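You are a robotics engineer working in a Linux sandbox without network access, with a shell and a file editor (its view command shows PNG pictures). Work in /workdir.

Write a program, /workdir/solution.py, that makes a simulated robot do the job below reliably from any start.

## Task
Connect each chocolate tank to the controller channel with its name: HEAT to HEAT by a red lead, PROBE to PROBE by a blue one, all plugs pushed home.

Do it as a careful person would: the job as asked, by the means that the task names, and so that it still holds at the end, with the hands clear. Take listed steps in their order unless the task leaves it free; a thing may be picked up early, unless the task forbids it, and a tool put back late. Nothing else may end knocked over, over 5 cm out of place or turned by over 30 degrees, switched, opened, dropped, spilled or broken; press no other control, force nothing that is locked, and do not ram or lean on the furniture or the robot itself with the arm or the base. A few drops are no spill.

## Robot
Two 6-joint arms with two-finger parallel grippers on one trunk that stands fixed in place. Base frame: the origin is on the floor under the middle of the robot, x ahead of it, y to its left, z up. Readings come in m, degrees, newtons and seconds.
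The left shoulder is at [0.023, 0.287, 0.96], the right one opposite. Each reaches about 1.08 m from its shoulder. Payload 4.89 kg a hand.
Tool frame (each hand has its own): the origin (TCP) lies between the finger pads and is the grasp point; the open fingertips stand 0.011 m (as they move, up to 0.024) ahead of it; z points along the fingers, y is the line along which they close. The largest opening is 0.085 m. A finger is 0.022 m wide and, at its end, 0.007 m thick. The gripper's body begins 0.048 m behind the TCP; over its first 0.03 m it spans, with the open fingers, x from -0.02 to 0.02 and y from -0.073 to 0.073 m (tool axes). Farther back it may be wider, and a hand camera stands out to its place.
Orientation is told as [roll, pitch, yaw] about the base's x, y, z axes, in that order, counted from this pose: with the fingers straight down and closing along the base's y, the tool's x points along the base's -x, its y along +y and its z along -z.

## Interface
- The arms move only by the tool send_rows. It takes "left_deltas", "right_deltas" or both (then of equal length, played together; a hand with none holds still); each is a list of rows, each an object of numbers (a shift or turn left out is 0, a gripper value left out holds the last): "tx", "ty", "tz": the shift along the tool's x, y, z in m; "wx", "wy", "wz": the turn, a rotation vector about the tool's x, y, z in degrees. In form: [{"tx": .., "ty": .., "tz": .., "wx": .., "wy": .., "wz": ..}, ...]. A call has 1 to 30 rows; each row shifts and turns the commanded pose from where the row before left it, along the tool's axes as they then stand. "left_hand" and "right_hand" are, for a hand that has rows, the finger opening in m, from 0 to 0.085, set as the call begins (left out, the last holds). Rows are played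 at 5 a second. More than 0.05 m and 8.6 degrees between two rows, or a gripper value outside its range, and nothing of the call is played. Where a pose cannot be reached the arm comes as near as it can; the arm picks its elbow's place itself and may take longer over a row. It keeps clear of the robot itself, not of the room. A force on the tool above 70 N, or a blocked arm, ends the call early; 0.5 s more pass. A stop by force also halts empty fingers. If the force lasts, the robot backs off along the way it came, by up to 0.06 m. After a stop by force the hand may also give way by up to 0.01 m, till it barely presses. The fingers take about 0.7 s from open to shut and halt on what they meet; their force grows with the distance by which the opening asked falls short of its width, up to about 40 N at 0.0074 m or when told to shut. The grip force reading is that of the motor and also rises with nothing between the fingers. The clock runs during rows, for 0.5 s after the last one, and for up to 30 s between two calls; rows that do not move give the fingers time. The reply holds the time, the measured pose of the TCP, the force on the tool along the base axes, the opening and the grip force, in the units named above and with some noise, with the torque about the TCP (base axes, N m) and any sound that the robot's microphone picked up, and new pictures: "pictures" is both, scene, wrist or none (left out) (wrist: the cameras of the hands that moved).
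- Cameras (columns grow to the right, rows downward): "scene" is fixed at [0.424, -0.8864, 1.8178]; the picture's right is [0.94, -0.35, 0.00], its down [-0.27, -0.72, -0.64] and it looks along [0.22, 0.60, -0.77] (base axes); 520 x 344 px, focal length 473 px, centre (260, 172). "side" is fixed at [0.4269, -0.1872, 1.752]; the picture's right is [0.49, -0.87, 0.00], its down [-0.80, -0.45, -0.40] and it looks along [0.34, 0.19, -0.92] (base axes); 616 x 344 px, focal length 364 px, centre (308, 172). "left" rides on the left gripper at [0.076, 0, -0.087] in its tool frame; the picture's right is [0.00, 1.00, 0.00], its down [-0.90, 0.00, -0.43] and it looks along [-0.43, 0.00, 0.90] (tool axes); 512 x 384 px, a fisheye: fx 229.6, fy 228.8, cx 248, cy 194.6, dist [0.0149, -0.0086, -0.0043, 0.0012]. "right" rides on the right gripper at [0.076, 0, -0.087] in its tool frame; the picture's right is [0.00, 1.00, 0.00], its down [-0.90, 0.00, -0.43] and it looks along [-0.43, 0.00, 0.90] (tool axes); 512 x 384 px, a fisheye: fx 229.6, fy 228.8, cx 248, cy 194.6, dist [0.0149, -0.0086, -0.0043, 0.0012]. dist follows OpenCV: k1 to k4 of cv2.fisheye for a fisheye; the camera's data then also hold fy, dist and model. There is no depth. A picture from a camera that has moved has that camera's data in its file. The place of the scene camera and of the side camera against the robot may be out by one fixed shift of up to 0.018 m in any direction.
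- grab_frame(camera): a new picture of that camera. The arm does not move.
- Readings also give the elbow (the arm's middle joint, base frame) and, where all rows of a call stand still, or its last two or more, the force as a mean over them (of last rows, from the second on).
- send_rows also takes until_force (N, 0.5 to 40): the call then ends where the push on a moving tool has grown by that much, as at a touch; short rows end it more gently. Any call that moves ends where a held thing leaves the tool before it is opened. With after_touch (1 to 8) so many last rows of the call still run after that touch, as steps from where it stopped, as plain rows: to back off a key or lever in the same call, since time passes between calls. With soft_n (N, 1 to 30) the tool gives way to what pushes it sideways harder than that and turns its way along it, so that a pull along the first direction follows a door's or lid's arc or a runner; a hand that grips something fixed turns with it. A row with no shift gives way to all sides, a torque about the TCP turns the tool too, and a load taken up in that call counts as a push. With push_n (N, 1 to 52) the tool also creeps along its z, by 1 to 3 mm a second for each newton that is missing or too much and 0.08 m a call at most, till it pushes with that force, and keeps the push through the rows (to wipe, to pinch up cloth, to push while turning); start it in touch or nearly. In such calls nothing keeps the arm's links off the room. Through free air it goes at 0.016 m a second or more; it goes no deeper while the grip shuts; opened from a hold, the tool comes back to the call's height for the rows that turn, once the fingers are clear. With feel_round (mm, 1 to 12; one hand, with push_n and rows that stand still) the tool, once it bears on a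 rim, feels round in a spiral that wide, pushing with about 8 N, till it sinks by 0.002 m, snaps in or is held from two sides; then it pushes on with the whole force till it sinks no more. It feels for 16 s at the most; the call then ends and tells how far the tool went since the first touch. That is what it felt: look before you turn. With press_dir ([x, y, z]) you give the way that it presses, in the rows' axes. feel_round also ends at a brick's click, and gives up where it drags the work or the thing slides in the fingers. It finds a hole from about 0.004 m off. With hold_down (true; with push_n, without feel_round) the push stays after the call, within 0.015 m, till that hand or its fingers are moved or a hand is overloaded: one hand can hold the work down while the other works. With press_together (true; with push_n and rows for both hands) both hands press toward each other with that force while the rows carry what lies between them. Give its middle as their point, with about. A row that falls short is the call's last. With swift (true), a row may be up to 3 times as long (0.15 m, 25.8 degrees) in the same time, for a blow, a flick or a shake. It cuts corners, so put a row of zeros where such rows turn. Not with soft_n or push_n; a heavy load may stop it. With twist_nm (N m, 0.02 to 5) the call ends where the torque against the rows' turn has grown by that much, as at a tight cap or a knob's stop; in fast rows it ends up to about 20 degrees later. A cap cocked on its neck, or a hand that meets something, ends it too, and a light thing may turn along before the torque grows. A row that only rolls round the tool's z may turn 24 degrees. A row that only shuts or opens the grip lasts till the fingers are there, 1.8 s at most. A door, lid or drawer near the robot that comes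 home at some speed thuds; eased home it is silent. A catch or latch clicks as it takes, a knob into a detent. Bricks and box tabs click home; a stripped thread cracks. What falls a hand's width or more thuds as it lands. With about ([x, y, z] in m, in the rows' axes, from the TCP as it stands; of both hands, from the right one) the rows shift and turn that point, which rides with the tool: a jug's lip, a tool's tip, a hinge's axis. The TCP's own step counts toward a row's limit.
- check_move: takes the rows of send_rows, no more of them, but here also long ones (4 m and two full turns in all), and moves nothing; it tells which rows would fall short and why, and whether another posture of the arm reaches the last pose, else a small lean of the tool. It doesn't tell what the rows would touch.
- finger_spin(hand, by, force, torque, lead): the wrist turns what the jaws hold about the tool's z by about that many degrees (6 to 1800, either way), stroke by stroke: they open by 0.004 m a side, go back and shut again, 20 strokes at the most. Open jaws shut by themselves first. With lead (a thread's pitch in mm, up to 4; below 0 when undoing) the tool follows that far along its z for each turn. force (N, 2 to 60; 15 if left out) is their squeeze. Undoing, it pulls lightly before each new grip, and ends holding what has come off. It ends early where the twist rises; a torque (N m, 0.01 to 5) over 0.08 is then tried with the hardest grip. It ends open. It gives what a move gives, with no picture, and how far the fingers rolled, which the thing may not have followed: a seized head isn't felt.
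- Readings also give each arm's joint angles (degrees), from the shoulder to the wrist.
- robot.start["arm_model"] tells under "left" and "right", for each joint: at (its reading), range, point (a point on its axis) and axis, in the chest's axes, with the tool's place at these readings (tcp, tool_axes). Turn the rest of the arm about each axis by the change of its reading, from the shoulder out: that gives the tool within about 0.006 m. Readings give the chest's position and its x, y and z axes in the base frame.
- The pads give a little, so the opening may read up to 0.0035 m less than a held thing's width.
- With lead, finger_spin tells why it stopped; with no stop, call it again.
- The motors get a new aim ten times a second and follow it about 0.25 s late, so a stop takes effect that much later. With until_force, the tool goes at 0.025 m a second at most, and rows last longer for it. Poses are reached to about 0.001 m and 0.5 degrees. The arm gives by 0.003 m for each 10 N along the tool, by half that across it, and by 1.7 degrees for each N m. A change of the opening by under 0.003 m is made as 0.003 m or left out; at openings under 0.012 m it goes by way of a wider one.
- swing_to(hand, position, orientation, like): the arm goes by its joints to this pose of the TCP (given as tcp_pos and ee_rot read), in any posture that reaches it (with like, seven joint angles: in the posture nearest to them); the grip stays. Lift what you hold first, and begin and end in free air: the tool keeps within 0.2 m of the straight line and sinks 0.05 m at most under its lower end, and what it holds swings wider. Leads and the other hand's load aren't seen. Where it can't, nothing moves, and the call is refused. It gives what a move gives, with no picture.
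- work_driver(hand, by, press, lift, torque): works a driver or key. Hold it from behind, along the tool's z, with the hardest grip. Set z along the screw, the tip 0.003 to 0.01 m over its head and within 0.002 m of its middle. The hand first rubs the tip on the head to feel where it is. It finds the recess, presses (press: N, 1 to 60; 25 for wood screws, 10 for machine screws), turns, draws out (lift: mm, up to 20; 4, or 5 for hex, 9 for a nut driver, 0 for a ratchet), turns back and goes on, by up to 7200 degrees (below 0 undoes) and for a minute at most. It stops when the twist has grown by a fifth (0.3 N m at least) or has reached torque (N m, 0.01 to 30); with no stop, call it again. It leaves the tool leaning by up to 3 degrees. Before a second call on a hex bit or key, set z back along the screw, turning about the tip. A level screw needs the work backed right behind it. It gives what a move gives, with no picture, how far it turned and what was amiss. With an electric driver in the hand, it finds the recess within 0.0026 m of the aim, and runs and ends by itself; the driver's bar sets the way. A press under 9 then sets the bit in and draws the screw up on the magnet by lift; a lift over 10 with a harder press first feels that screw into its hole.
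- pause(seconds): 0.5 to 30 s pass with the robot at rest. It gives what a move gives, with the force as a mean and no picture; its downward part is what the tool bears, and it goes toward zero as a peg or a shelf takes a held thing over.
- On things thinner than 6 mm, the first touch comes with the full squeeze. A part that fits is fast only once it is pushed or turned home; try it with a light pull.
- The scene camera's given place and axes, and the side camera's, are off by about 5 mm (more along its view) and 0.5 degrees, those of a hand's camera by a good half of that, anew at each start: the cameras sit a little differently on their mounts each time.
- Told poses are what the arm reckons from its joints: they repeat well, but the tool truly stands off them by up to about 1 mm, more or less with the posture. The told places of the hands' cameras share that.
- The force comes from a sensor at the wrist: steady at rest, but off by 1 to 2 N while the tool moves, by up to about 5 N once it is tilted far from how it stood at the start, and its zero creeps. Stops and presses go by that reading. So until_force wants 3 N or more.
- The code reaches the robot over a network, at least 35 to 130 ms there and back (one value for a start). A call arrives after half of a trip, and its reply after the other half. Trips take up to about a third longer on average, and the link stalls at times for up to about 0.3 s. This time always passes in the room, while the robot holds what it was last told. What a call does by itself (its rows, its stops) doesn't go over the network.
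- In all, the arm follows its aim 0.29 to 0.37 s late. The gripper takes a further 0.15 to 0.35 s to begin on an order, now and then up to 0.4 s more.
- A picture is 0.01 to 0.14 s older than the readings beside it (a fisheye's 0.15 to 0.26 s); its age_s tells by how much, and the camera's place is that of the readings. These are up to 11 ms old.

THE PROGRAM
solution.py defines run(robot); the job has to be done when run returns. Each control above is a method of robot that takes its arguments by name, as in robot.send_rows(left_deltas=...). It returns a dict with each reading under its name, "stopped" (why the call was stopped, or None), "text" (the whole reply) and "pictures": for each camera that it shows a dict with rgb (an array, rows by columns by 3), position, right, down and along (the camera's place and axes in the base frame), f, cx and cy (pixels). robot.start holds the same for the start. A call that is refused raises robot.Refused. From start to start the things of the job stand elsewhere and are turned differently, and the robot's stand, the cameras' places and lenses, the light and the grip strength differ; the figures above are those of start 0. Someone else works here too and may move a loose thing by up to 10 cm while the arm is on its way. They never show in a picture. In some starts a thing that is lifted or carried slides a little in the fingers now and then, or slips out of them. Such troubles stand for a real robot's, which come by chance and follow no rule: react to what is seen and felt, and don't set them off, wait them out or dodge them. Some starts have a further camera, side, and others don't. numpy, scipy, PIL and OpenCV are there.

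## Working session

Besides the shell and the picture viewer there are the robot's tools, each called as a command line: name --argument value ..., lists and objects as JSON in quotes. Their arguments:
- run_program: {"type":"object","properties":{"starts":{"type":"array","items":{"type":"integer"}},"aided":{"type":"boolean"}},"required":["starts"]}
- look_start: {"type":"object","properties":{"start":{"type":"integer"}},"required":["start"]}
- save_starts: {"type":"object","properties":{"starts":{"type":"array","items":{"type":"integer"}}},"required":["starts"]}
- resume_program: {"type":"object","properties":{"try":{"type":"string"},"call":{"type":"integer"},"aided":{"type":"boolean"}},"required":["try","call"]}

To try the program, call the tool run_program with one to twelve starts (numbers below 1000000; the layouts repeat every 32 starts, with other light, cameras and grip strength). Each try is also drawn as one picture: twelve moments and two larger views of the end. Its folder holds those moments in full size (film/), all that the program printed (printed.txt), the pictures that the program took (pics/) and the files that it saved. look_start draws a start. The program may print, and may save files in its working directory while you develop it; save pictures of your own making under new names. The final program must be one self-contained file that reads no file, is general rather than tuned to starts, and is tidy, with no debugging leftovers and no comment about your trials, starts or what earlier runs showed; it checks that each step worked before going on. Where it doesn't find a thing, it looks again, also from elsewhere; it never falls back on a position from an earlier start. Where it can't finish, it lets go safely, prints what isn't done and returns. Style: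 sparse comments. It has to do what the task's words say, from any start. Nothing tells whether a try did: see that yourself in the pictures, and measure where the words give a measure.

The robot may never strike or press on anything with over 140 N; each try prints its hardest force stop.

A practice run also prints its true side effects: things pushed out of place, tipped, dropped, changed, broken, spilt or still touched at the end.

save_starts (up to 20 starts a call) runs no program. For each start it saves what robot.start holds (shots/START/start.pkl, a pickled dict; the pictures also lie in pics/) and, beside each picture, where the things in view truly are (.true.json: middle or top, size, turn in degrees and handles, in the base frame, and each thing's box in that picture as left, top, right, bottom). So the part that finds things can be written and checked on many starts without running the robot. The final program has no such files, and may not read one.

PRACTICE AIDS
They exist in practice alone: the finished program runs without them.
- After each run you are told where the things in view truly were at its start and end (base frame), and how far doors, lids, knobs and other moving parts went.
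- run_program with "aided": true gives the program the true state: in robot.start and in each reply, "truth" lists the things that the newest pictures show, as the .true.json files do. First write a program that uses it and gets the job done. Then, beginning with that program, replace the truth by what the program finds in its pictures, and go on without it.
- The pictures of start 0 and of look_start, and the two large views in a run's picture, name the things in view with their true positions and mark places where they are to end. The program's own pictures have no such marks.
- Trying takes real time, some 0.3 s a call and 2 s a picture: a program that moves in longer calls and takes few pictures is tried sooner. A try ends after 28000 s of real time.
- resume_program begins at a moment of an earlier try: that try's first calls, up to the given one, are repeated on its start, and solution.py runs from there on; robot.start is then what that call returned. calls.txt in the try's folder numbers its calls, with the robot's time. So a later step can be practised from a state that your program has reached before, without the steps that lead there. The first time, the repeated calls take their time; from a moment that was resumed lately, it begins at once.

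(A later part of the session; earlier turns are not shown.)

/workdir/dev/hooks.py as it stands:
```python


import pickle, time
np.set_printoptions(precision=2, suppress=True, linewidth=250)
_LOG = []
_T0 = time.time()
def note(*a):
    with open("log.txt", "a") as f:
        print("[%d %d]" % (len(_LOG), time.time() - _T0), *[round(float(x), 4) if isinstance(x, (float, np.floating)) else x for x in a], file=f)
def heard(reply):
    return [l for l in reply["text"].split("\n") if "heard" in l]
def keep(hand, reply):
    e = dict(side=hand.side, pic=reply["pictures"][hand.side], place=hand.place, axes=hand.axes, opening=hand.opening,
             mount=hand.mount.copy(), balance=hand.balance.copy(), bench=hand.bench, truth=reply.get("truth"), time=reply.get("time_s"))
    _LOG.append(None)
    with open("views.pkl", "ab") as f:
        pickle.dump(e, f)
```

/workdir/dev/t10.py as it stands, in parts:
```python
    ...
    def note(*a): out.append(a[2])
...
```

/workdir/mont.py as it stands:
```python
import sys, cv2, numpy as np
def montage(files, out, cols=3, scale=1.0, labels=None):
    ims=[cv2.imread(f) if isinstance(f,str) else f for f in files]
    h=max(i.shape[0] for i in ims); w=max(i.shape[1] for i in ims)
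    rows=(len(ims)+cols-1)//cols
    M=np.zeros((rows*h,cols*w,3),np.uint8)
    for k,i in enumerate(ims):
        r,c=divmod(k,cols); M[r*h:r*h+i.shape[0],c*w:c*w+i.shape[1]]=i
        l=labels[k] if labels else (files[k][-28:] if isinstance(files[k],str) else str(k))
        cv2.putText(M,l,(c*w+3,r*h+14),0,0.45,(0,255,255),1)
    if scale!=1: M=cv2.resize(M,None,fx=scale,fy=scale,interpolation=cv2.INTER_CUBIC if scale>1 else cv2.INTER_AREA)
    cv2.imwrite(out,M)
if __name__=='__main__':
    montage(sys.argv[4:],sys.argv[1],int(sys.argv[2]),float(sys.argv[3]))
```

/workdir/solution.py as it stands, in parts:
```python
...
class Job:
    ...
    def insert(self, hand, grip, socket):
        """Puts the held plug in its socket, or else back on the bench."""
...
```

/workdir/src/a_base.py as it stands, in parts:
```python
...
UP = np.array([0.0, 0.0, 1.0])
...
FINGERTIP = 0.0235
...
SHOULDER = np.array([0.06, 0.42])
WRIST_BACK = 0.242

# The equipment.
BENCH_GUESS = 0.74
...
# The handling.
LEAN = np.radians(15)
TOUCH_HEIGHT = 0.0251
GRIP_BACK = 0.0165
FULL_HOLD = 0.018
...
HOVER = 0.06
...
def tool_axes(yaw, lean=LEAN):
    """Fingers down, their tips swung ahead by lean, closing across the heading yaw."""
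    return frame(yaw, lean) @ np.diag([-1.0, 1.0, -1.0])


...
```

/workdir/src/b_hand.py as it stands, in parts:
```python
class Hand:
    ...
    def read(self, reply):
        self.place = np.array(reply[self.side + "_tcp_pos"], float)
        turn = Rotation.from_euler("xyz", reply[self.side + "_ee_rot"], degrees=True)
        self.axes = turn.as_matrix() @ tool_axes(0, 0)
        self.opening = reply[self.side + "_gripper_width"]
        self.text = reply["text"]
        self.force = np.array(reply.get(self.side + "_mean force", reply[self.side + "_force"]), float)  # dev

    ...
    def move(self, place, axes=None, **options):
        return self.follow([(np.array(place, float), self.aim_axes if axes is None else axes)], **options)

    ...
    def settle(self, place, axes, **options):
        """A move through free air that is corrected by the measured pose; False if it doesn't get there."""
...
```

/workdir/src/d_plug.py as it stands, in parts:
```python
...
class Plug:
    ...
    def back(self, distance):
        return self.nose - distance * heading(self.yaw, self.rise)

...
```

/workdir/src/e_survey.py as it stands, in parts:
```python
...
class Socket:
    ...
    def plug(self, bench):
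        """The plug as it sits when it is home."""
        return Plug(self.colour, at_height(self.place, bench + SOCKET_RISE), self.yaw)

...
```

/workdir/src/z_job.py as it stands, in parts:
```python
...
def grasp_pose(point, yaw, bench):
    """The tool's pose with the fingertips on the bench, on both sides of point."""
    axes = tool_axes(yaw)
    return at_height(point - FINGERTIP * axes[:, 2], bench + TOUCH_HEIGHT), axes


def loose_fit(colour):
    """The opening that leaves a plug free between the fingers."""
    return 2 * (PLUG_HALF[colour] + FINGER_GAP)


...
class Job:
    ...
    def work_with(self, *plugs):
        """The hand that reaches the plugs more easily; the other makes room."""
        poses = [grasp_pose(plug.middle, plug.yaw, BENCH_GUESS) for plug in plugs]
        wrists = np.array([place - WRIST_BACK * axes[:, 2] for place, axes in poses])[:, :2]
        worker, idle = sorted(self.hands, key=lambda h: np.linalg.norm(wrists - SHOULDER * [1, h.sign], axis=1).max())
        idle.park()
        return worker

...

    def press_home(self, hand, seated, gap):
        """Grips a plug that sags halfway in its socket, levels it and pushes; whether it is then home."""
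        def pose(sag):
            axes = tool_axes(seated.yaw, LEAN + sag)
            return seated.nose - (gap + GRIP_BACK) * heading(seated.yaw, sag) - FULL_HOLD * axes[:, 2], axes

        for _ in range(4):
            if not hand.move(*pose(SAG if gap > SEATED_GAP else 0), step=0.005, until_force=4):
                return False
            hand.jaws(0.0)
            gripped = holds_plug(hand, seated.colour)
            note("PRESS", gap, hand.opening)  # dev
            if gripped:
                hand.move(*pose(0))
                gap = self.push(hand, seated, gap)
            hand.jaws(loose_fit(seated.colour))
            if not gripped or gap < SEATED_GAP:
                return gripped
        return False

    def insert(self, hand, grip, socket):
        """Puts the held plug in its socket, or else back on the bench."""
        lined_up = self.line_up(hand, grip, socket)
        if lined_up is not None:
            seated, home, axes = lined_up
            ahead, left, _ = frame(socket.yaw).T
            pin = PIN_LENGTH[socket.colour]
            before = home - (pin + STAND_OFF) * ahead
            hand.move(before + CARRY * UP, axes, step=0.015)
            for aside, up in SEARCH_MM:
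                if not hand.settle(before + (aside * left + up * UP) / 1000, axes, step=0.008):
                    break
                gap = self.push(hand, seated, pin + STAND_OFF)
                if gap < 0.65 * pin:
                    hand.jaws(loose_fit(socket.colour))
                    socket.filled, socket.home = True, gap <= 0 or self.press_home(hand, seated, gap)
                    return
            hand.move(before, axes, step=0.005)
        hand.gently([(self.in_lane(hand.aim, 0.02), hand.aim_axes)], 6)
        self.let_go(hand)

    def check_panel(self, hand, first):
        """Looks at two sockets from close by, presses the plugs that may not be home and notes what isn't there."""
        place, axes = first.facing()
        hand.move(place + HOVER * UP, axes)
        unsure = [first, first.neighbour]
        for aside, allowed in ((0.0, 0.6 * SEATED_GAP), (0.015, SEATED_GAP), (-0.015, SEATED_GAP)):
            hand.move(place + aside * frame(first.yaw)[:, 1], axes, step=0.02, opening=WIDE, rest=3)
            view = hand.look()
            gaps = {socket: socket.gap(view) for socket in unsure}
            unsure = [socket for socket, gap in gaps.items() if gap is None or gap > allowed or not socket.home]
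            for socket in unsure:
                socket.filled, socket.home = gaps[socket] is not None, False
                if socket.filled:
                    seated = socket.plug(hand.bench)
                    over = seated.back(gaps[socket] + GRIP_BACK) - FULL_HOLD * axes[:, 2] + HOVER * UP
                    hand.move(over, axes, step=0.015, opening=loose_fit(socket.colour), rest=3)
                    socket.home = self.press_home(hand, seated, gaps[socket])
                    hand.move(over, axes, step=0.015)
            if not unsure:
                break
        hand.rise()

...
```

run_program --starts '[7001,7002,7003,7004,7005,7006,7007,7008,7009,7010,7011,7012]'

```text
start 7001: the program ran to its end; ended at 539 s after 253 calls; force stops 0; side effects: none; picture: runs/028_start7001/film.png
truly, at the start (base frame, m): red lead middle [0.668, 0.149, 0.743]; red plug middle [0.76, 0.235, 0.747], turned -78.0 degrees; red plug middle [0.787, 0.108, 0.747], turned -78.0 degrees; blue lead middle [0.662, -0.102, 0.744]; blue plug middle [0.762, -0.025, 0.746], turned -81.0 degrees; blue plug middle [0.78, -0.154, 0.746], turned -85.0 degrees; red lead middle [0.666, -0.164, 0.743]; red plug middle [0.773, -0.104, 0.747], turned -90.0 degrees; red plug middle [0.773, -0.233, 0.747], turned -94.0 degrees; blue lead middle [0.647, -0.461, 0.743]; blue plug middle [0.701, -0.346, 0.746], turned -55.0 degrees; blue plug middle [0.775, -0.453, 0.746], turned -55.0 degrees
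truly, at the end (base frame, m): red lead middle [0.766, 0.1, 0.756]; red plug middle [0.864, 0.2, 0.776], turned -90.0 degrees; red plug middle [0.862, -0.008, 0.775], turned -96.0 degrees; blue lead middle [0.761, 0.037, 0.758]; blue plug middle [0.867, 0.13, 0.776], turned -90.0 degrees; blue plug middle [0.86, -0.064, 0.776], turned -95.0 degrees; red lead middle [0.747, -0.221, 0.757]; red plug middle [0.851, -0.128, 0.776], turned -95.0 degrees; red plug middle [0.837, -0.329, 0.776], turned -91.0 degrees; blue lead middle [0.745, -0.287, 0.759]; blue plug middle [0.848, -0.184, 0.776], turned -95.0 degrees; blue plug middle [0.837, -0.398, 0.776], turned -92.0 degrees

start 7002: the program ran to its end; ended at 1694 s after 865 calls; force stops 0; side effects: none; picture: runs/028_start7002/film.png
truly, at the start (base frame, m): red lead middle [0.657, 0.109, 0.742]; red plug middle [0.753, 0.189, 0.747], turned -82.0 degrees; red plug middle [0.772, 0.06, 0.747], turned -81.0 degrees; blue lead middle [0.723, -0.005, 0.743]; blue plug middle [0.848, 0.04, 0.746], turned -105.0 degrees; blue plug middle [0.814, -0.085, 0.746], turned -105.0 degrees; red lead middle [0.73, -0.26, 0.743]; red plug middle [0.836, -0.194, 0.747], turned -89.0 degrees; red plug middle [0.838, -0.324, 0.747], turned -89.0 degrees; blue lead middle [0.723, -0.405, 0.743]; blue plug middle [0.845, -0.367, 0.746], turned -104.0 degrees; blue plug middle [0.815, -0.494, 0.746], turned -104.0 degrees
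truly, at the end (base frame, m): red lead middle [0.794, 0.036, 0.761]; red plug middle [0.891, 0.136, 0.776], turned -85.0 degrees; red plug middle [0.899, -0.056, 0.776], turned -91.0 degrees; blue lead middle [0.796, -0.031, 0.758]; blue plug middle [0.9, 0.067, 0.776], turned -85.0 degrees; blue plug middle [0.9, -0.112, 0.776], turned -89.0 degrees; red lead middle [0.791, -0.263, 0.756]; red plug middle [0.898, -0.177, 0.775], turned -90.0 degrees; red plug middle [0.886, -0.354, 0.776], turned -88.0 degrees; blue lead middle [0.793, -0.328, 0.76]; blue plug middle [0.9, -0.233, 0.776], turned -90.0 degrees; blue plug middle [0.891, -0.424, 0.776], turned -88.0 degrees
Not done: socket 4 from the left (blue) has a plug that may not be home.

start 7003: the program ran to its end; ended at 526 s after 252 calls; force stops 0; side effects: none; picture: runs/028_start7003/film.png
truly, at the start (base frame, m): red lead middle [0.656, 0.254, 0.743]; red plug middle [0.781, 0.259, 0.747], turned -119.0 degrees; red plug middle [0.718, 0.145, 0.747], turned -119.0 degrees; blue lead middle [0.66, -0.05, 0.744]; blue plug middle [0.766, 0.021, 0.746], turned -87.0 degrees; blue plug middle [0.772, -0.109, 0.746], turned -86.0 degrees; red lead middle [0.686, -0.135, 0.743]; red plug middle [0.782, -0.055, 0.747], turned -81.0 degrees; red plug middle [0.802, -0.183, 0.747], turned -81.0 degrees; blue lead middle [0.634, -0.281, 0.743]; blue plug middle [0.697, -0.17, 0.746], turned -60.0 degrees; blue plug middle [0.762, -0.283, 0.746], turned -60.0 degrees; milk chocolate tank middle [1.036, -0.313, 0.803], turned -94.0 degrees
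truly, at the end (base frame, m): red lead middle [0.755, 0.144, 0.756]; red plug middle [0.846, 0.248, 0.776], turned -94.0 degrees; red plug middle [0.854, 0.031, 0.776], turned -93.0 degrees; blue lead middle [0.749, 0.076, 0.758]; blue plug middle [0.843, 0.178, 0.776], turned -94.0 degrees; blue plug middle [0.855, -0.026, 0.776], turned -91.0 degrees; red lead middle [0.748, -0.176, 0.757]; red plug middle [0.851, -0.09, 0.776], turned -91.0 degrees; red plug middle [0.848, -0.266, 0.776], turned -94.0 degrees; blue lead middle [0.746, -0.236, 0.759]; blue plug middle [0.852, -0.146, 0.776], turned -91.0 degrees; blue plug middle [0.846, -0.336, 0.776], turned -94.0 degrees

start 7004: the program ran to its end; ended at 521 s after 249 calls; force stops 0; side effects: none; picture: runs/028_start7004/film.png
truly, at the start (base frame, m): red lead middle [0.67, -0.002, 0.744]; red plug middle [0.753, 0.091, 0.747], turned -74.0 degrees; red plug middle [0.792, -0.034, 0.747], turned -74.0 degrees; blue lead middle [0.702, -0.037, 0.743]; blue plug middle [0.802, 0.04, 0.746], turned -84.0 degrees; blue plug middle [0.819, -0.088, 0.746], turned -83.0 degrees; red lead middle [0.687, -0.273, 0.743]; red plug middle [0.798, -0.215, 0.747], turned -94.0 degrees; red plug middle [0.79, -0.345, 0.747], turned -94.0 degrees; blue lead middle [0.693, -0.462, 0.743]; blue plug middle [0.813, -0.419, 0.746], turned -101.0 degrees; blue plug middle [0.788, -0.547, 0.746], turned -101.0 degrees
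truly, at the end (base frame, m): red lead middle [0.752, 0.035, 0.76]; red plug middle [0.837, 0.144, 0.776], turned -90.0 degrees; red plug middle [0.86, -0.071, 0.776], turned -93.0 degrees; blue lead middle [0.749, -0.03, 0.757]; blue plug middle [0.839, 0.074, 0.776], turned -91.0 degrees; blue plug middle [0.86, -0.127, 0.776], turned -93.0 degrees; red lead middle [0.757, -0.288, 0.757]; red plug middle [0.855, -0.191, 0.776], turned -92.0 degrees; red plug middle [0.855, -0.39, 0.776], turned -92.0 degrees; blue lead middle [0.756, -0.351, 0.759]; blue plug middle [0.855, -0.247, 0.776], turned -92.0 degrees; blue plug middle [0.855, -0.46, 0.776], turned -91.0 degrees

start 7005: the program ran to its end; ended at 519 s after 250 calls; force stops 0; side effects: none; picture: runs/028_start7005/film.png
truly, at the start (base frame, m): red lead middle [0.593, 0.16, 0.742]; red plug middle [0.71, 0.205, 0.747], turned -100.0 degrees; red plug middle [0.687, 0.077, 0.748], turned -100.0 degrees; blue lead middle [0.675, 0.104, 0.743]; blue plug middle [0.788, 0.165, 0.746], turned -92.0 degrees; blue plug middle [0.782, 0.035, 0.746], turned -92.0 degrees; red lead middle [0.658, -0.159, 0.743]; red plug middle [0.774, -0.11, 0.747], turned -98.0 degrees; red plug middle [0.755, -0.238, 0.747], turned -98.0 degrees; blue lead middle [0.725, -0.442, 0.743]; blue plug middle [0.812, -0.348, 0.746], turned -73.0 degrees; blue plug middle [0.849, -0.473, 0.746], turned -73.0 degrees
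truly, at the end (base frame, m): red lead middle [0.755, 0.128, 0.759]; red plug middle [0.845, 0.231, 0.776], turned -87.0 degrees; red plug middle [0.864, 0.033, 0.776], turned -90.0 degrees; blue lead middle [0.756, 0.064, 0.758]; blue plug middle [0.851, 0.161, 0.776], turned -87.0 degrees; blue plug middle [0.866, -0.023, 0.776], turned -90.0 degrees; red lead middle [0.759, -0.172, 0.757]; red plug middle [0.864, -0.087, 0.776], turned -90.0 degrees; red plug middle [0.856, -0.261, 0.776], turned -91.0 degrees; blue lead middle [0.759, -0.234, 0.76]; blue plug middle [0.866, -0.143, 0.776], turned -90.0 degrees; blue plug middle [0.858, -0.331, 0.776], turned -91.0 degrees

start 7006: the program ran to its end; ended at 510 s after 250 calls; force stops 0; side effects: none; picture: runs/028_start7006/film.png
truly, at the start (base frame, m): red lead middle [0.68, 0.347, 0.743]; red plug middle [0.802, 0.376, 0.747], turned -108.0 degrees; red plug middle [0.763, 0.252, 0.747], turned -108.0 degrees; blue lead middle [0.659, 0.115, 0.743]; blue plug middle [0.757, 0.196, 0.746], turned -81.0 degrees; blue plug middle [0.777, 0.067, 0.746], turned -81.0 degrees; red lead middle [0.688, -0.058, 0.743]; red plug middle [0.797, 0.004, 0.747], turned -92.0 degrees; red plug middle [0.793, -0.126, 0.747], turned -92.0 degrees; blue lead middle [0.677, -0.244, 0.743]; blue plug middle [0.804, -0.237, 0.746], turned -118.0 degrees; blue plug middle [0.744, -0.353, 0.746], turned -118.0 degrees
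truly, at the end (base frame, m): red lead middle [0.743, 0.173, 0.759]; red plug middle [0.846, 0.265, 0.776], turned -87.0 degrees; red plug middle [0.843, 0.084, 0.776], turned -92.0 degrees; blue lead middle [0.742, 0.113, 0.758]; blue plug middle [0.852, 0.195, 0.776], turned -87.0 degrees; blue plug middle [0.842, 0.028, 0.776], turned -92.0 degrees; red lead middle [0.739, -0.132, 0.757]; red plug middle [0.838, -0.036, 0.776], turned -92.0 degrees; red plug middle [0.836, -0.233, 0.776], turned -88.0 degrees; blue lead middle [0.74, -0.199, 0.759]; blue plug middle [0.838, -0.093, 0.776], turned -92.0 degrees; blue plug middle [0.841, -0.303, 0.776], turned -89.0 degrees

start 7007: the program ran to its end; ended at 543 s after 254 calls; force stops 0; side effects: none; picture: runs/028_start7007/film.png
truly, at the start (base frame, m): red lead middle [0.594, 0.176, 0.742]; red plug middle [0.681, 0.266, 0.747], turned -75.0 degrees; red plug middle [0.714, 0.141, 0.747], turned -75.0 degrees; blue lead middle [0.705, -0.079, 0.743]; blue plug middle [0.811, -0.009, 0.746], turned -87.0 degrees; blue plug middle [0.818, -0.139, 0.746], turned -87.0 degrees; red lead middle [0.669, -0.178, 0.744]; red plug middle [0.75, -0.082, 0.747], turned -72.0 degrees; red plug middle [0.791, -0.205, 0.747], turned -71.0 degrees; blue lead middle [0.69, -0.431, 0.743]; blue plug middle [0.779, -0.34, 0.746], turned -75.0 degrees; blue plug middle [0.813, -0.466, 0.746], turned -75.0 degrees
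truly, at the end (base frame, m): red lead middle [0.757, 0.119, 0.757]; red plug middle [0.851, 0.221, 0.776], turned -83.0 degrees; red plug middle [0.864, 0.029, 0.776], turned -91.0 degrees; blue lead middle [0.759, 0.056, 0.758]; blue plug middle [0.862, 0.151, 0.776], turned -83.0 degrees; blue plug middle [0.865, -0.027, 0.776], turned -91.0 degrees; red lead middle [0.757, -0.187, 0.757]; red plug middle [0.861, -0.091, 0.776], turned -91.0 degrees; red plug middle [0.849, -0.286, 0.776], turned -88.0 degrees; blue lead middle [0.759, -0.251, 0.76]; blue plug middle [0.862, -0.147, 0.776], turned -91.0 degrees; blue plug middle [0.854, -0.356, 0.776], turned -88.0 degrees

start 7008: the program ran to its end; ended at 525 s after 249 calls; force stops 0; side effects: none; picture: runs/028_start7008/film.png
truly, at the start (base frame, m): red lead middle [0.714, 0.225, 0.743]; red plug middle [0.831, 0.272, 0.747], turned -100.0 degrees; red plug middle [0.809, 0.144, 0.747], turned -99.0 degrees; blue lead middle [0.669, 0.003, 0.743]; blue plug middle [0.758, 0.094, 0.746], turned -75.0 degrees; blue plug middle [0.791, -0.031, 0.746], turned -75.0 degrees; red lead middle [0.672, -0.208, 0.743]; red plug middle [0.781, -0.147, 0.747], turned -92.0 degrees; red plug middle [0.777, -0.277, 0.747], turned -92.0 degrees; blue lead middle [0.637, -0.346, 0.743]; blue plug middle [0.764, -0.331, 0.746], turned -114.0 degrees; blue plug middle [0.711, -0.45, 0.746], turned -114.0 degrees
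truly, at the end (base frame, m): red lead middle [0.759, 0.084, 0.76]; red plug middle [0.852, 0.183, 0.776], turned -91.0 degrees; red plug middle [0.864, -0.012, 0.776], turned -90.0 degrees; blue lead middle [0.757, 0.019, 0.758]; blue plug middle [0.853, 0.113, 0.776], turned -91.0 degrees; blue plug middle [0.866, -0.068, 0.776], turned -90.0 degrees; red lead middle [0.759, -0.227, 0.757]; red plug middle [0.864, -0.132, 0.776], turned -90.0 degrees; red plug middle [0.85, -0.327, 0.776], turned -87.0 degrees; blue lead middle [0.762, -0.292, 0.76]; blue plug middle [0.867, -0.188, 0.776], turned -90.0 degrees; blue plug middle [0.856, -0.396, 0.776], turned -87.0 degrees

start 7009: the program ran to its end; ended at 769 s after 364 calls; force stops 0; side effects: none; picture: runs/028_start7009/film.png
truly, at the start (base frame, m): red lead middle [0.641, 0.257, 0.743]; red plug middle [0.766, 0.26, 0.747], turned -120.0 degrees; red plug middle [0.701, 0.147, 0.747], turned -120.0 degrees; blue lead middle [0.686, 0.064, 0.743]; blue plug middle [0.786, 0.142, 0.746], turned -83.0 degrees; blue plug middle [0.802, 0.013, 0.746], turned -83.0 degrees; red lead middle [0.679, -0.066, 0.743]; red plug middle [0.804, -0.056, 0.747], turned -117.0 degrees; red plug middle [0.745, -0.172, 0.747], turned -117.0 degrees; blue lead middle [0.67, -0.289, 0.743]; blue plug middle [0.796, -0.276, 0.746], turned -115.0 degrees; blue plug middle [0.741, -0.394, 0.746], turned -115.0 degrees
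truly, at the end (base frame, m): red lead middle [0.744, 0.139, 0.758]; red plug middle [0.847, 0.24, 0.776], turned -85.0 degrees; red plug middle [0.839, 0.042, 0.776], turned -90.0 degrees; blue lead middle [0.746, 0.078, 0.758]; blue plug middle [0.856, 0.171, 0.776], turned -85.0 degrees; blue plug middle [0.841, -0.014, 0.776], turned -90.0 degrees; red lead middle [0.746, -0.183, 0.756]; red plug middle [0.839, -0.078, 0.776], turned -90.0 degrees; red plug middle [0.84, -0.285, 0.776], turned -91.0 degrees; blue lead middle [0.745, -0.244, 0.756]; blue plug middle [0.842, -0.134, 0.776], turned -90.0 degrees; blue plug middle [0.841, -0.355, 0.776], turned -90.0 degrees

start 7010: the program ran to its end; ended at 508 s after 249 calls; force stops 0; side effects: none; picture: runs/028_start7010/film.png
truly, at the start (base frame, m): red lead middle [0.638, 0.199, 0.743]; red plug middle [0.733, 0.281, 0.747], turned -80.0 degrees; red plug middle [0.754, 0.153, 0.747], turned -80.0 degrees; blue lead middle [0.676, 0.019, 0.743]; blue plug middle [0.79, 0.075, 0.746], turned -95.0 degrees; blue plug middle [0.78, -0.055, 0.746], turned -95.0 degrees; red lead middle [0.68, -0.178, 0.743]; red plug middle [0.783, -0.106, 0.747], turned -86.0 degrees; red plug middle [0.791, -0.236, 0.747], turned -86.0 degrees; blue lead middle [0.587, -0.234, 0.74]; blue plug middle [0.693, -0.165, 0.747], turned -87.0 degrees; blue plug middle [0.699, -0.295, 0.746], turned -87.0 degrees
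truly, at the end (base frame, m): red lead middle [0.754, 0.142, 0.757]; red plug middle [0.859, 0.246, 0.776], turned -87.0 degrees; red plug middle [0.843, 0.035, 0.776], turned -87.0 degrees; blue lead middle [0.756, 0.076, 0.757]; blue plug middle [0.865, 0.177, 0.776], turned -87.0 degrees; blue plug middle [0.847, -0.02, 0.776], turned -86.0 degrees; red lead middle [0.749, -0.19, 0.757]; red plug middle [0.85, -0.084, 0.776], turned -86.0 degrees; red plug middle [0.842, -0.292, 0.776], turned -84.0 degrees; blue lead middle [0.757, -0.256, 0.76]; blue plug middle [0.856, -0.14, 0.776], turned -86.0 degrees; blue plug middle [0.852, -0.362, 0.776], turned -84.0 degrees

start 7011: the program ran to its end; ended at 537 s after 254 calls; force stops 0; side effects: none; picture: runs/028_start7011/film.png
truly, at the start (base frame, m): red lead middle [0.679, 0.295, 0.743]; red plug middle [0.8, 0.329, 0.747], turned -105.0 degrees; red plug middle [0.766, 0.204, 0.747], turned -105.0 degrees; blue lead middle [0.706, 0.003, 0.743]; blue plug middle [0.788, 0.1, 0.746], turned -74.0 degrees; blue plug middle [0.833, -0.036, 0.746], turned -75.0 degrees; red lead middle [0.66, 0.032, 0.745]; red plug middle [0.788, 0.034, 0.747], turned -116.0 degrees; red plug middle [0.722, -0.072, 0.748], turned -118.0 degrees; blue lead middle [0.694, -0.203, 0.743]; blue plug middle [0.816, -0.168, 0.746], turned -105.0 degrees; blue plug middle [0.783, -0.294, 0.746], turned -105.0 degrees
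truly, at the end (base frame, m): red lead middle [0.756, 0.12, 0.762]; red plug middle [0.852, 0.214, 0.776], turned -84.0 degrees; red plug middle [0.864, 0.038, 0.776], turned -90.0 degrees; blue lead middle [0.759, 0.058, 0.758]; blue plug middle [0.862, 0.145, 0.776], turned -84.0 degrees; blue plug middle [0.866, -0.018, 0.776], turned -90.0 degrees; red lead middle [0.755, -0.159, 0.761]; red plug middle [0.864, -0.082, 0.776], turned -90.0 degrees; red plug middle [0.854, -0.244, 0.776], turned -93.0 degrees; blue lead middle [0.755, -0.221, 0.758]; blue plug middle [0.866, -0.138, 0.776], turned -90.0 degrees; blue plug middle [0.852, -0.314, 0.776], turned -93.0 degrees

start 7012: the program ran to its end; ended at 516 s after 250 calls; force stops 0; side effects: none; picture: runs/028_start7012/film.png
truly, at the start (base frame, m): red lead middle [0.639, 0.209, 0.744]; red plug middle [0.703, 0.32, 0.747], turned -61.0 degrees; red plug middle [0.758, 0.206, 0.748], turned -57.0 degrees; blue lead middle [0.684, 0.085, 0.745]; blue plug middle [0.786, 0.153, 0.746], turned -89.0 degrees; blue plug middle [0.799, 0.027, 0.746], turned -86.0 degrees; red lead middle [0.673, -0.071, 0.743]; red plug middle [0.781, -0.007, 0.747], turned -91.0 degrees; red plug middle [0.779, -0.137, 0.747], turned -91.0 degrees; blue lead middle [0.637, -0.303, 0.743]; blue plug middle [0.75, -0.245, 0.746], turned -93.0 degrees; blue plug middle [0.742, -0.374, 0.746], turned -93.0 degrees
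truly, at the end (base frame, m): red lead middle [0.755, 0.196, 0.757]; red plug middle [0.862, 0.301, 0.776], turned -93.0 degrees; red plug middle [0.835, 0.082, 0.776], turned -90.0 degrees; blue lead middle [0.75, 0.134, 0.759]; blue plug middle [0.861, 0.231, 0.776], turned -93.0 degrees; blue plug middle [0.838, 0.026, 0.776], turned -90.0 degrees; red lead middle [0.748, -0.141, 0.757]; red plug middle [0.836, -0.038, 0.776], turned -89.0 degrees; red plug middle [0.855, -0.237, 0.776], turned -85.0 degrees; blue lead middle [0.753, -0.209, 0.758]; blue plug middle [0.839, -0.094, 0.776], turned -89.0 degrees; blue plug middle [0.863, -0.306, 0.776], turned -85.0 degrees
```

```bash
cd /workdir && ls runs/028_start7002; ls runs/028_start7002/pics | grep png | wc -l; ls runs/028_start7002/pics | grep png | sed -n '60,100p' | tr '\n' ' '; sed -n '225,330p' runs/028_start7002/calls.txt | awk '{printf "%s:%s:%s ",$1,$2,substr($4,1,1)}'; cat dev/callof.sh dev/mkres.py; cat dev/b3.py
```

```text
calls.txt
film
film.png
pics
printed.txt
solution.py
194
232_right.png 234_right.png 236_right.png 245_right.png 247_left.png 251_right.png 257_right.png 259_right.png 261_right.png 272_left.png 276_left.png 282_left.png 287_left.png 297_right.png 301_right.png 305_left.png 307_right.png 312_left.png 316_left.png 321_left.png 326_left.png 336_right.png 340_right.png 344_left.png 346_right.png 351_left.png 355_left.png 360_left.png 365_left.png 375_right.png 379_right.png 383_left.png 385_right.png 389_left.png 394_left.png 399_left.png 404_left.png 421_right.png 425_right.png 429_left.png 431_right.png 225:493.7:s 226:495.1:s 227:496.7:s 228:498.9:s 229:502.4:s 230:505.5:s 231:505.6:g 232:507.2:s 233:509.9:s 234:512.8:s 235:513.0:g 236:515.0:s 237:518.3:s 238:519.6:s 239:521.6:s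 240:521.7:g 241:523.6:s 242:526.6:s 243:527.8:s 244:529.6:s 245:529.8:g 246:531.5:s 247:534.5:s 248:535.7:s 249:537.1:s 250:541.4:s 251:543.3:s 252:546.1:s 253:548.3:s 254:548.5:g 255:550.0:s 256:551.9:s 257:554.0:s 258:554.2:g 259:555.9:s 260:557.9:s 261:561.8:s 262:561.9:g 263:564.1:s 264:564.2:g 265:572.2:s 266:574.5:s 267:576.6:s 268:576.8:g 269:578.4:s 270:580.1:s 271:582.1:s 272:582.3:g 273:584.3:s 274:587.7:s 275:588.9:s 276:590.9:s 277:591.0:g 278:592.9:s 279:595.9:s 280:597.1:s 281:598.9:s 282:599.0:g 283:600.7:s 284:603.8:s 285:605.0:s 286:606.4:s 287:610.7:s 288:612.7:s 289:615.3:s 290:617.5:s 291:617.6:g 292:619.1:s 293:621.0:s 294:623.1:s 295:623.3:g 296:624.9:s 297:626.8:s 298:630.4:s 299:630.6:g 300:632.8:s 301:632.9:g 302:641.0:s 303:642.6:s 304:644.8:s 305:645.0:g 306:646.5:s 307:648.3:s 308:650.3:s 309:650.5:g 310:652.5:s 311:655.9:s 312:657.1:s 313:659.1:s 314:659.2:g 315:661.1:s 316:664.1:s 317:665.3:s 318:667.1:s 319:667.3:g 320:669.0:s 321:672.2:s 322:673.4:s 323:674.7:s 324:678.3:s 325:679.3:s 326:682.0:s 327:684.2:s 328:684.4:g 329:685.9:s 330:687.7:s #!/bin/bash
# call number of the Nth picture
r=$1; shift
for n in "$@"; do echo -n "pic $n: "; grep grab_frame /workdir/runs/$r/calls.txt | sed -n ${n}p; done
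"""usage: mkres.py RUN BODYFILE [filled]  -> solution.py that restores the survey of RUN and runs BODYFILE's test(robot, job)"""
import sys,re,pickle,glob,numpy as np
run,body=sys.argv[1:3]; filled=sys.argv[3] if len(sys.argv)>3 else '00000000'
txt=open(f'/workdir/runs/{run}/log.txt').read()
places=[]
for side in('left','right'):
    m=list(re.finditer(r'cal %s .*?\[\[(.*?)\]\]'%side,txt,re.S))[-1]
    places+= (np.array([float(x) for x in re.findall(r'-?\d+\.?\d*',m.group(1))]).reshape(4,3)/1000).tolist()
H={}
with open(f'/workdir/runs/{run}/views.pkl','rb') as f:
    while True:
        try: e=pickle.load(f)
        except EOFError: break
        H[e['side']]=(e['mount'].tolist(),e['balance'].tolist(),float(e['bench']))
src=''.join(open(f).read() for f in sorted(glob.glob('/workdir/src/*.py')))+open('/workdir/dev/hooks.py').read()
src+=f'''
def run(robot):
    hands=[Hand(robot,"left"),Hand(robot,"right")]
    for h in hands:
        m,b,z={H!r}[h.side]; h.mount,h.balance,h.bench=np.array(m),np.array(b,np.float32),z
    S=[Socket(COLOURS[i%2],np.array(p),filled={filled!r}[i]=="1",home={filled!r}[i]=="1") for i,p in enumerate({places!r})]
    for i,s in enumerate(S): s.neighbour=S[i^1]; s.mate=S[i^2]
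    for s in S: s.square_up()
    test(robot,Job(hands,S))
'''+open(body).read()
open('/workdir/solution.py','w').write(src)
def test(robot,job):
    job.connect()
    print("filled", [int(s.home) for s in job.sockets], "failures", [s.failures for s in job.sockets])
```

```bash
cd /workdir && cp solution.py tmp/final_v1.py && python3 - <<'E'
import cv2,sys
sys.path.insert(0,'/workdir')
from mont import montage
P='/workdir/runs/028_start7002/pics/'
n=['276_left','282_left','287_left','316_left','321_left','326_left']
montage([cv2.imread(P+x+'.png') for x in n],'/workdir/tmp/a.png',3,1,n)
E
cat runs/028_start7002/pics/276_left.json | head -40 | tr -d ' \n'
```

```text
{"position":[0.7646,-0.0866,0.9176],"right":[0.0045,1.0,-0.0022],"down":[0.7608,-0.0021,0.6491],"along":[0.649,-0.0046,-0.7608],"f":229.6,"cx":248.0,"cy":194.6,"fy":228.8,"dist":[0.0149,-0.0086,-0.0043,0.0012],"model":"fisheye","age_s":0.242}
```

View /workdir/tmp/a.png

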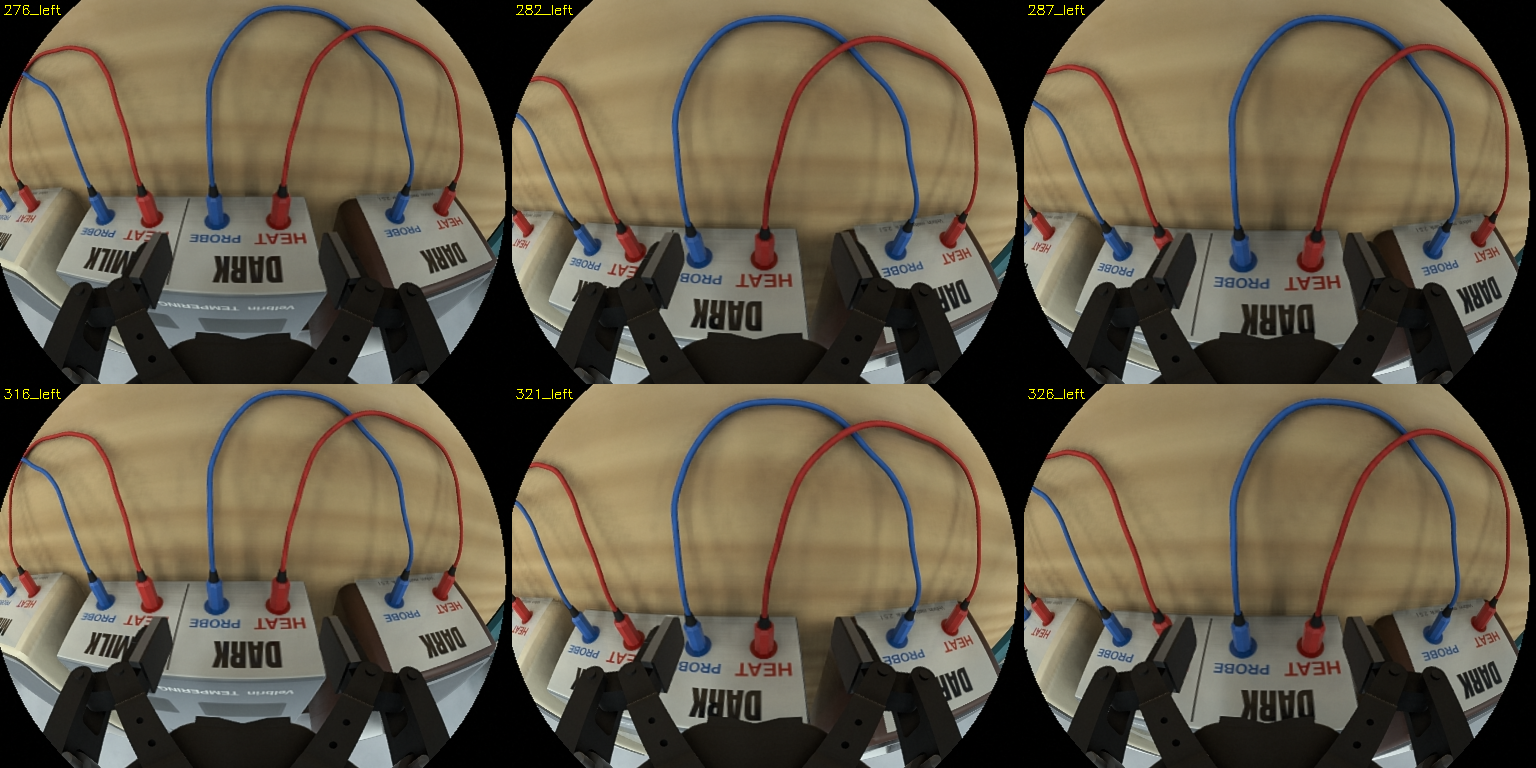

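```bash
cd /workdir && cat > solution.py <<'E'
def run(robot):
    print(robot.start["text"]); print("STOPPED", robot.start["stopped"])
    robot.grab_frame(camera="left"); robot.grab_frame(camera="scene")
    r=robot.pause(seconds=1); print(r["left_tcp_pos"], r["left_force"])
    for i in range(5):
        r=robot.send_rows(left_deltas=[dict(tz=0.001,tx=0.00027)]*3+[{}]*2, until_force=12)
        print(r["left_tcp_pos"], r["left_ee_rot"], r["left_force"], r["left_moment"], r["stopped"])
        if r["stopped"]: break
    robot.grab_frame(camera="left")
E
```

```text
(no output)
```

resume_program --try "028_start7002" --call 274

```text
start 7002: the program ran to its end; ended at 599 s after 9 calls; force stops 0; side effects: mt probe lead dark b is still touched; picture: runs/029_start7002/film.png
truly, at the start (base frame, m): red lead middle [0.657, 0.109, 0.742]; red plug middle [0.753, 0.189, 0.747], turned -82.0 degrees; red plug middle [0.772, 0.06, 0.747], turned -81.0 degrees; blue lead middle [0.723, -0.005, 0.743]; blue plug middle [0.848, 0.04, 0.746], turned -105.0 degrees; blue plug middle [0.814, -0.085, 0.746], turned -105.0 degrees; red lead middle [0.73, -0.26, 0.743]; red plug middle [0.836, -0.194, 0.747], turned -89.0 degrees; red plug middle [0.838, -0.324, 0.747], turned -89.0 degrees; blue lead middle [0.723, -0.405, 0.743]; blue plug middle [0.845, -0.367, 0.746], turned -104.0 degrees; blue plug middle [0.815, -0.494, 0.746], turned -104.0 degrees
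truly, at the end (base frame, m): red lead middle [0.795, 0.035, 0.759]; red plug middle [0.891, 0.136, 0.776], turned -85.0 degrees; red plug middle [0.899, -0.057, 0.776], turned -91.0 degrees; blue lead middle [0.796, -0.034, 0.755]; blue plug middle [0.9, 0.067, 0.776], turned -85.0 degrees; blue plug middle [0.9, -0.112, 0.773], turned -90.0 degrees; red lead middle [0.791, -0.263, 0.756]; red plug middle [0.898, -0.177, 0.775], turned -90.0 degrees; red plug middle [0.886, -0.354, 0.776], turned -88.0 degrees; blue lead middle [0.793, -0.328, 0.76]; blue plug middle [0.9, -0.233, 0.776], turned -90.0 degrees; blue plug middle [0.891, -0.424, 0.776], turned -88.0 degrees; tempering controller middle [1.089, -0.146, 0.795], turned -90.0 degrees; dark chocolate tank middle [1.085, 0.118, 0.803], turned -85.0 degrees; milk chocolate tank middle [1.078, -0.381, 0.803], turned -88.0 degrees
time_s: 587.7
left_tcp_pos: [0.8783, -0.1032, 0.8023]
left_ee_rot: [-0.5, -15.0, -0.3]
left_force: [0.4, -3.0, 0.8]
left_moment: [0.14, 0.05, 0.06]
left_gripper_width: 0.0237
left_finger_force: 1.1
left_joint angles: [26.2, 80.5, 0.0, 12.2, 106.4, 96.0, 25.1]
left_elbow: [0.433, 0.2289, 1.0301]
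right_tcp_pos: [0.6203, -0.4496, 1.0309]
right_ee_rot: [-0.1, 0.2, -0.1]
right_force: [-0.5, -1.0, 0.1]
right_moment: [0.15, -0.08, 0.0]
right_gripper_width: 0.0851
right_finger_force: 0.0
right_joint angles: [-16.8, 9.2, 0.0, 96.5, 105.7, 90.1, -16.7]
right_elbow: [0.127, -0.4329, 1.3789]
left joints allow a turn about the tool's z of: [200.0, -150.0]
chest position: [-0.0, -0.0001, 0.9601]
chest axes: [[1.0, 0.0, 0.0], [0.0, 1.0, 0.0001], [0.0, -0.0001, 1.0]]
stopped in row 13 (left hand): the force on the tool changed by as much as was asked; the commanded pose now lies on the row's line, as far along as the tool got
STOPPED stopped in row 13 (left hand): the force on the tool changed by as much as was asked; the commanded pose now lies on the row's line, as far along as the tool got
[0.8783, -0.1031, 0.8026] [-0.5, -2.5, 0.8]
[0.8785, -0.1035, 0.8009] [-0.6, -15.1, -0.3] [-0.3, -2.5, 3.8] [0.1, 0.09, 0.06] None
[0.8786, -0.1034, 0.8] [-0.8, -15.2, -0.3] [-1.1, -3.6, 5.6] [0.03, 0.07, 0.03] None
[0.8785, -0.1045, 0.7981] [-0.9, -15.3, -0.3] [-0.9, -4.7, 7.6] [0.0, 0.04, 0.03] None
[0.8786, -0.1049, 0.7956] [-1.0, -15.3, -0.3] [-0.9, -6.6, 8.8] [0.05, 0.03, 0.05] None
[0.8787, -0.1054, 0.7931] [-1.1, -15.4, -0.3] [-0.7, -7.0, 9.1] [-0.08, 0.02, 0.02] None
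```

```bash
cd /workdir && cp tmp/final_v1.py solution.py && python3 - <<'E'
import glob,re,numpy as np,os
res={}; corr=[]; gaps=[]
for f in sorted(glob.glob('runs/0[12][0679]_start*/log.txt')):
    if int(f[5:8])<19: continue
    txt=open(f).read(); s=int(f.split('start')[1].split('/')[0])
    try:
        P=np.concatenate([np.array([float(x) for x in re.findall(r'-?\d+\.?\d*',list(re.finditer(r'cal %s .*?\[\[(.*?)\]\]'%side,txt,re.S))[-1].group(1))]).reshape(4,3)/1000 for side in('left','right')])
    except Exception: continue
    w=P[:,:2]-[0.0165+0.018*0.259+0.242*0.259,0]
    d=lambda i,sg:np.linalg.norm(w[i]-[0.06,0.42*sg])
    res[s%32]=(d(3,1),d(2,-1),d(4,-1),d(5,1))
    for l in txt.split('\n'):
        if '] socket' in l: corr.append([float(x) for x in re.findall(r'-?\d+\.?\d*',l.split('socket')[1])][:2])
        m=re.search(r'inspect \S+ \(array\(\[\s*(-?[\d.]+)',l)
        if m: gaps.append(-float(m.group(1)))
print(len(res),'layouts; left hand to socket 3:',sorted(((round(float(v[0]),3),k) for k,v in res.items()),reverse=True)[:6])
print('right hand to socket 4:',sorted(((round(float(v[2]),3),k) for k,v in res.items()),reverse=True)[:3])
corr=np.array(corr);print(len(corr),'socket corr pct',np.percentile(corr,[0,1,50,99,100],axis=0).T)
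print(len(gaps),'gaps',np.percentile(gaps,[0,1,5,50,95,99,100]))
E
```

```text
32 layouts; left hand to socket 3: [(0.935, 26), (0.912, 28), (0.899, 5), (0.883, 0), (0.877, 25), (0.861, 31)]
right hand to socket 4: [(0.851, 16), (0.85, 10), (0.847, 13)]
376 socket corr pct [[-2.5    -1.6275  0.05    1.785   3.05  ]
 [-3.26   -1.7225  0.05    1.515   2.59  ]]
487 gaps [-1.19   -0.874  -0.59    0.07    0.68    1.0956  1.45  ]
```

```bash
cd /workdir && python3 - <<'E'
def sub(path, old, new):
    s=open(path).read(); assert s.count(old)==1,(path,old,s.count(old)); open(path,'w').write(s.replace(old,new))
Z='src/z_job.py'; A='src/a_base.py'
sub(A,'''WRIST_BACK = 0.242
''','''WRIST_BACK = 0.242
EASY_REACH = 0.89
''')
sub(A,'''LEAN = np.radians(15)
''','''LEAN = np.radians(15)
PRESS_LEANS = np.radians([15, 21, 27, 33])
''')
sub(Z,'''def loose_fit(colour):''','''def extension(hand, plug, lean=LEAN):
    """How far out the wrist is when the hand grips the plug."""
    wrist = plug.middle - (WRIST_BACK + FINGERTIP) * tool_axes(plug.yaw, lean)[:, 2]
    return np.linalg.norm(wrist[:2] - SHOULDER * [1, hand.sign])


def loose_fit(colour):''')
sub(Z,'''        poses = [grasp_pose(plug.middle, plug.yaw, BENCH_GUESS) for plug in plugs]
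        wrists = np.array([place - WRIST_BACK * axes[:, 2] for place, axes in poses])[:, :2]
        worker, idle = sorted(self.hands, key=lambda h: np.linalg.norm(wrists - SHOULDER * [1, h.sign], axis=1).max())
''','''        worker, idle = sorted(self.hands, key=lambda hand: max(extension(hand, plug) for plug in plugs))
''')
sub(Z,'''    def press_home(self, hand, seated, gap):''','''    def press_home(self, hand, seated, gap, lean=LEAN):''')
sub(Z,'''            axes = tool_axes(seated.yaw, LEAN + sag)''','''            axes = tool_axes(seated.yaw, lean + sag)''')
sub(Z,'''    def insert(self, hand, grip, socket):''','''    def press_again(self, hand, seated, gap):
        """Comes down on a plug in its socket and presses it home; a far one is reached by leaning more."""
        lean = next((lean for lean in PRESS_LEANS if extension(hand, seated, lean) < EASY_REACH), PRESS_LEANS[-1])
        axes = tool_axes(seated.yaw, lean)
        over = seated.back(gap + GRIP_BACK) - FULL_HOLD * axes[:, 2] + HOVER * UP
        note("AGAIN", np.degrees(lean), extension(hand, seated, lean))  # dev
        if not hand.settle(over, axes, step=0.015, opening=loose_fit(seated.colour)):
            return False
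        home = self.press_home(hand, seated, gap, lean)
        hand.move(over, axes, step=0.015)
        return home

    def insert(self, hand, grip, socket):''')
sub(Z,'''                socket.filled, socket.home = gaps[socket] is not None, False
                if socket.filled:
                    seated = socket.plug(hand.bench)
                    over = seated.back(gaps[socket] + GRIP_BACK) - FULL_HOLD * axes[:, 2] + HOVER * UP
                    hand.move(over, axes, step=0.015, opening=loose_fit(socket.colour), rest=3)
                    socket.home = self.press_home(hand, seated, gaps[socket])
                    hand.move(over, axes, step=0.015)
''','''                socket.filled = gaps[socket] is not None
                socket.home = socket.filled and self.press_again(hand, socket.plug(hand.bench), gaps[socket])
''')
E
./build.sh && cat >> solution.py <<'E'

_inspect = Job.inspect
def _forced(self):
    if not getattr(self, "_once", False):
        self._once = True
        for s in self.sockets: s.home = False
    _inspect(self)
Job.inspect = _forced
E
python3 -c "import solution"
```

```text
1140 solution.py
```

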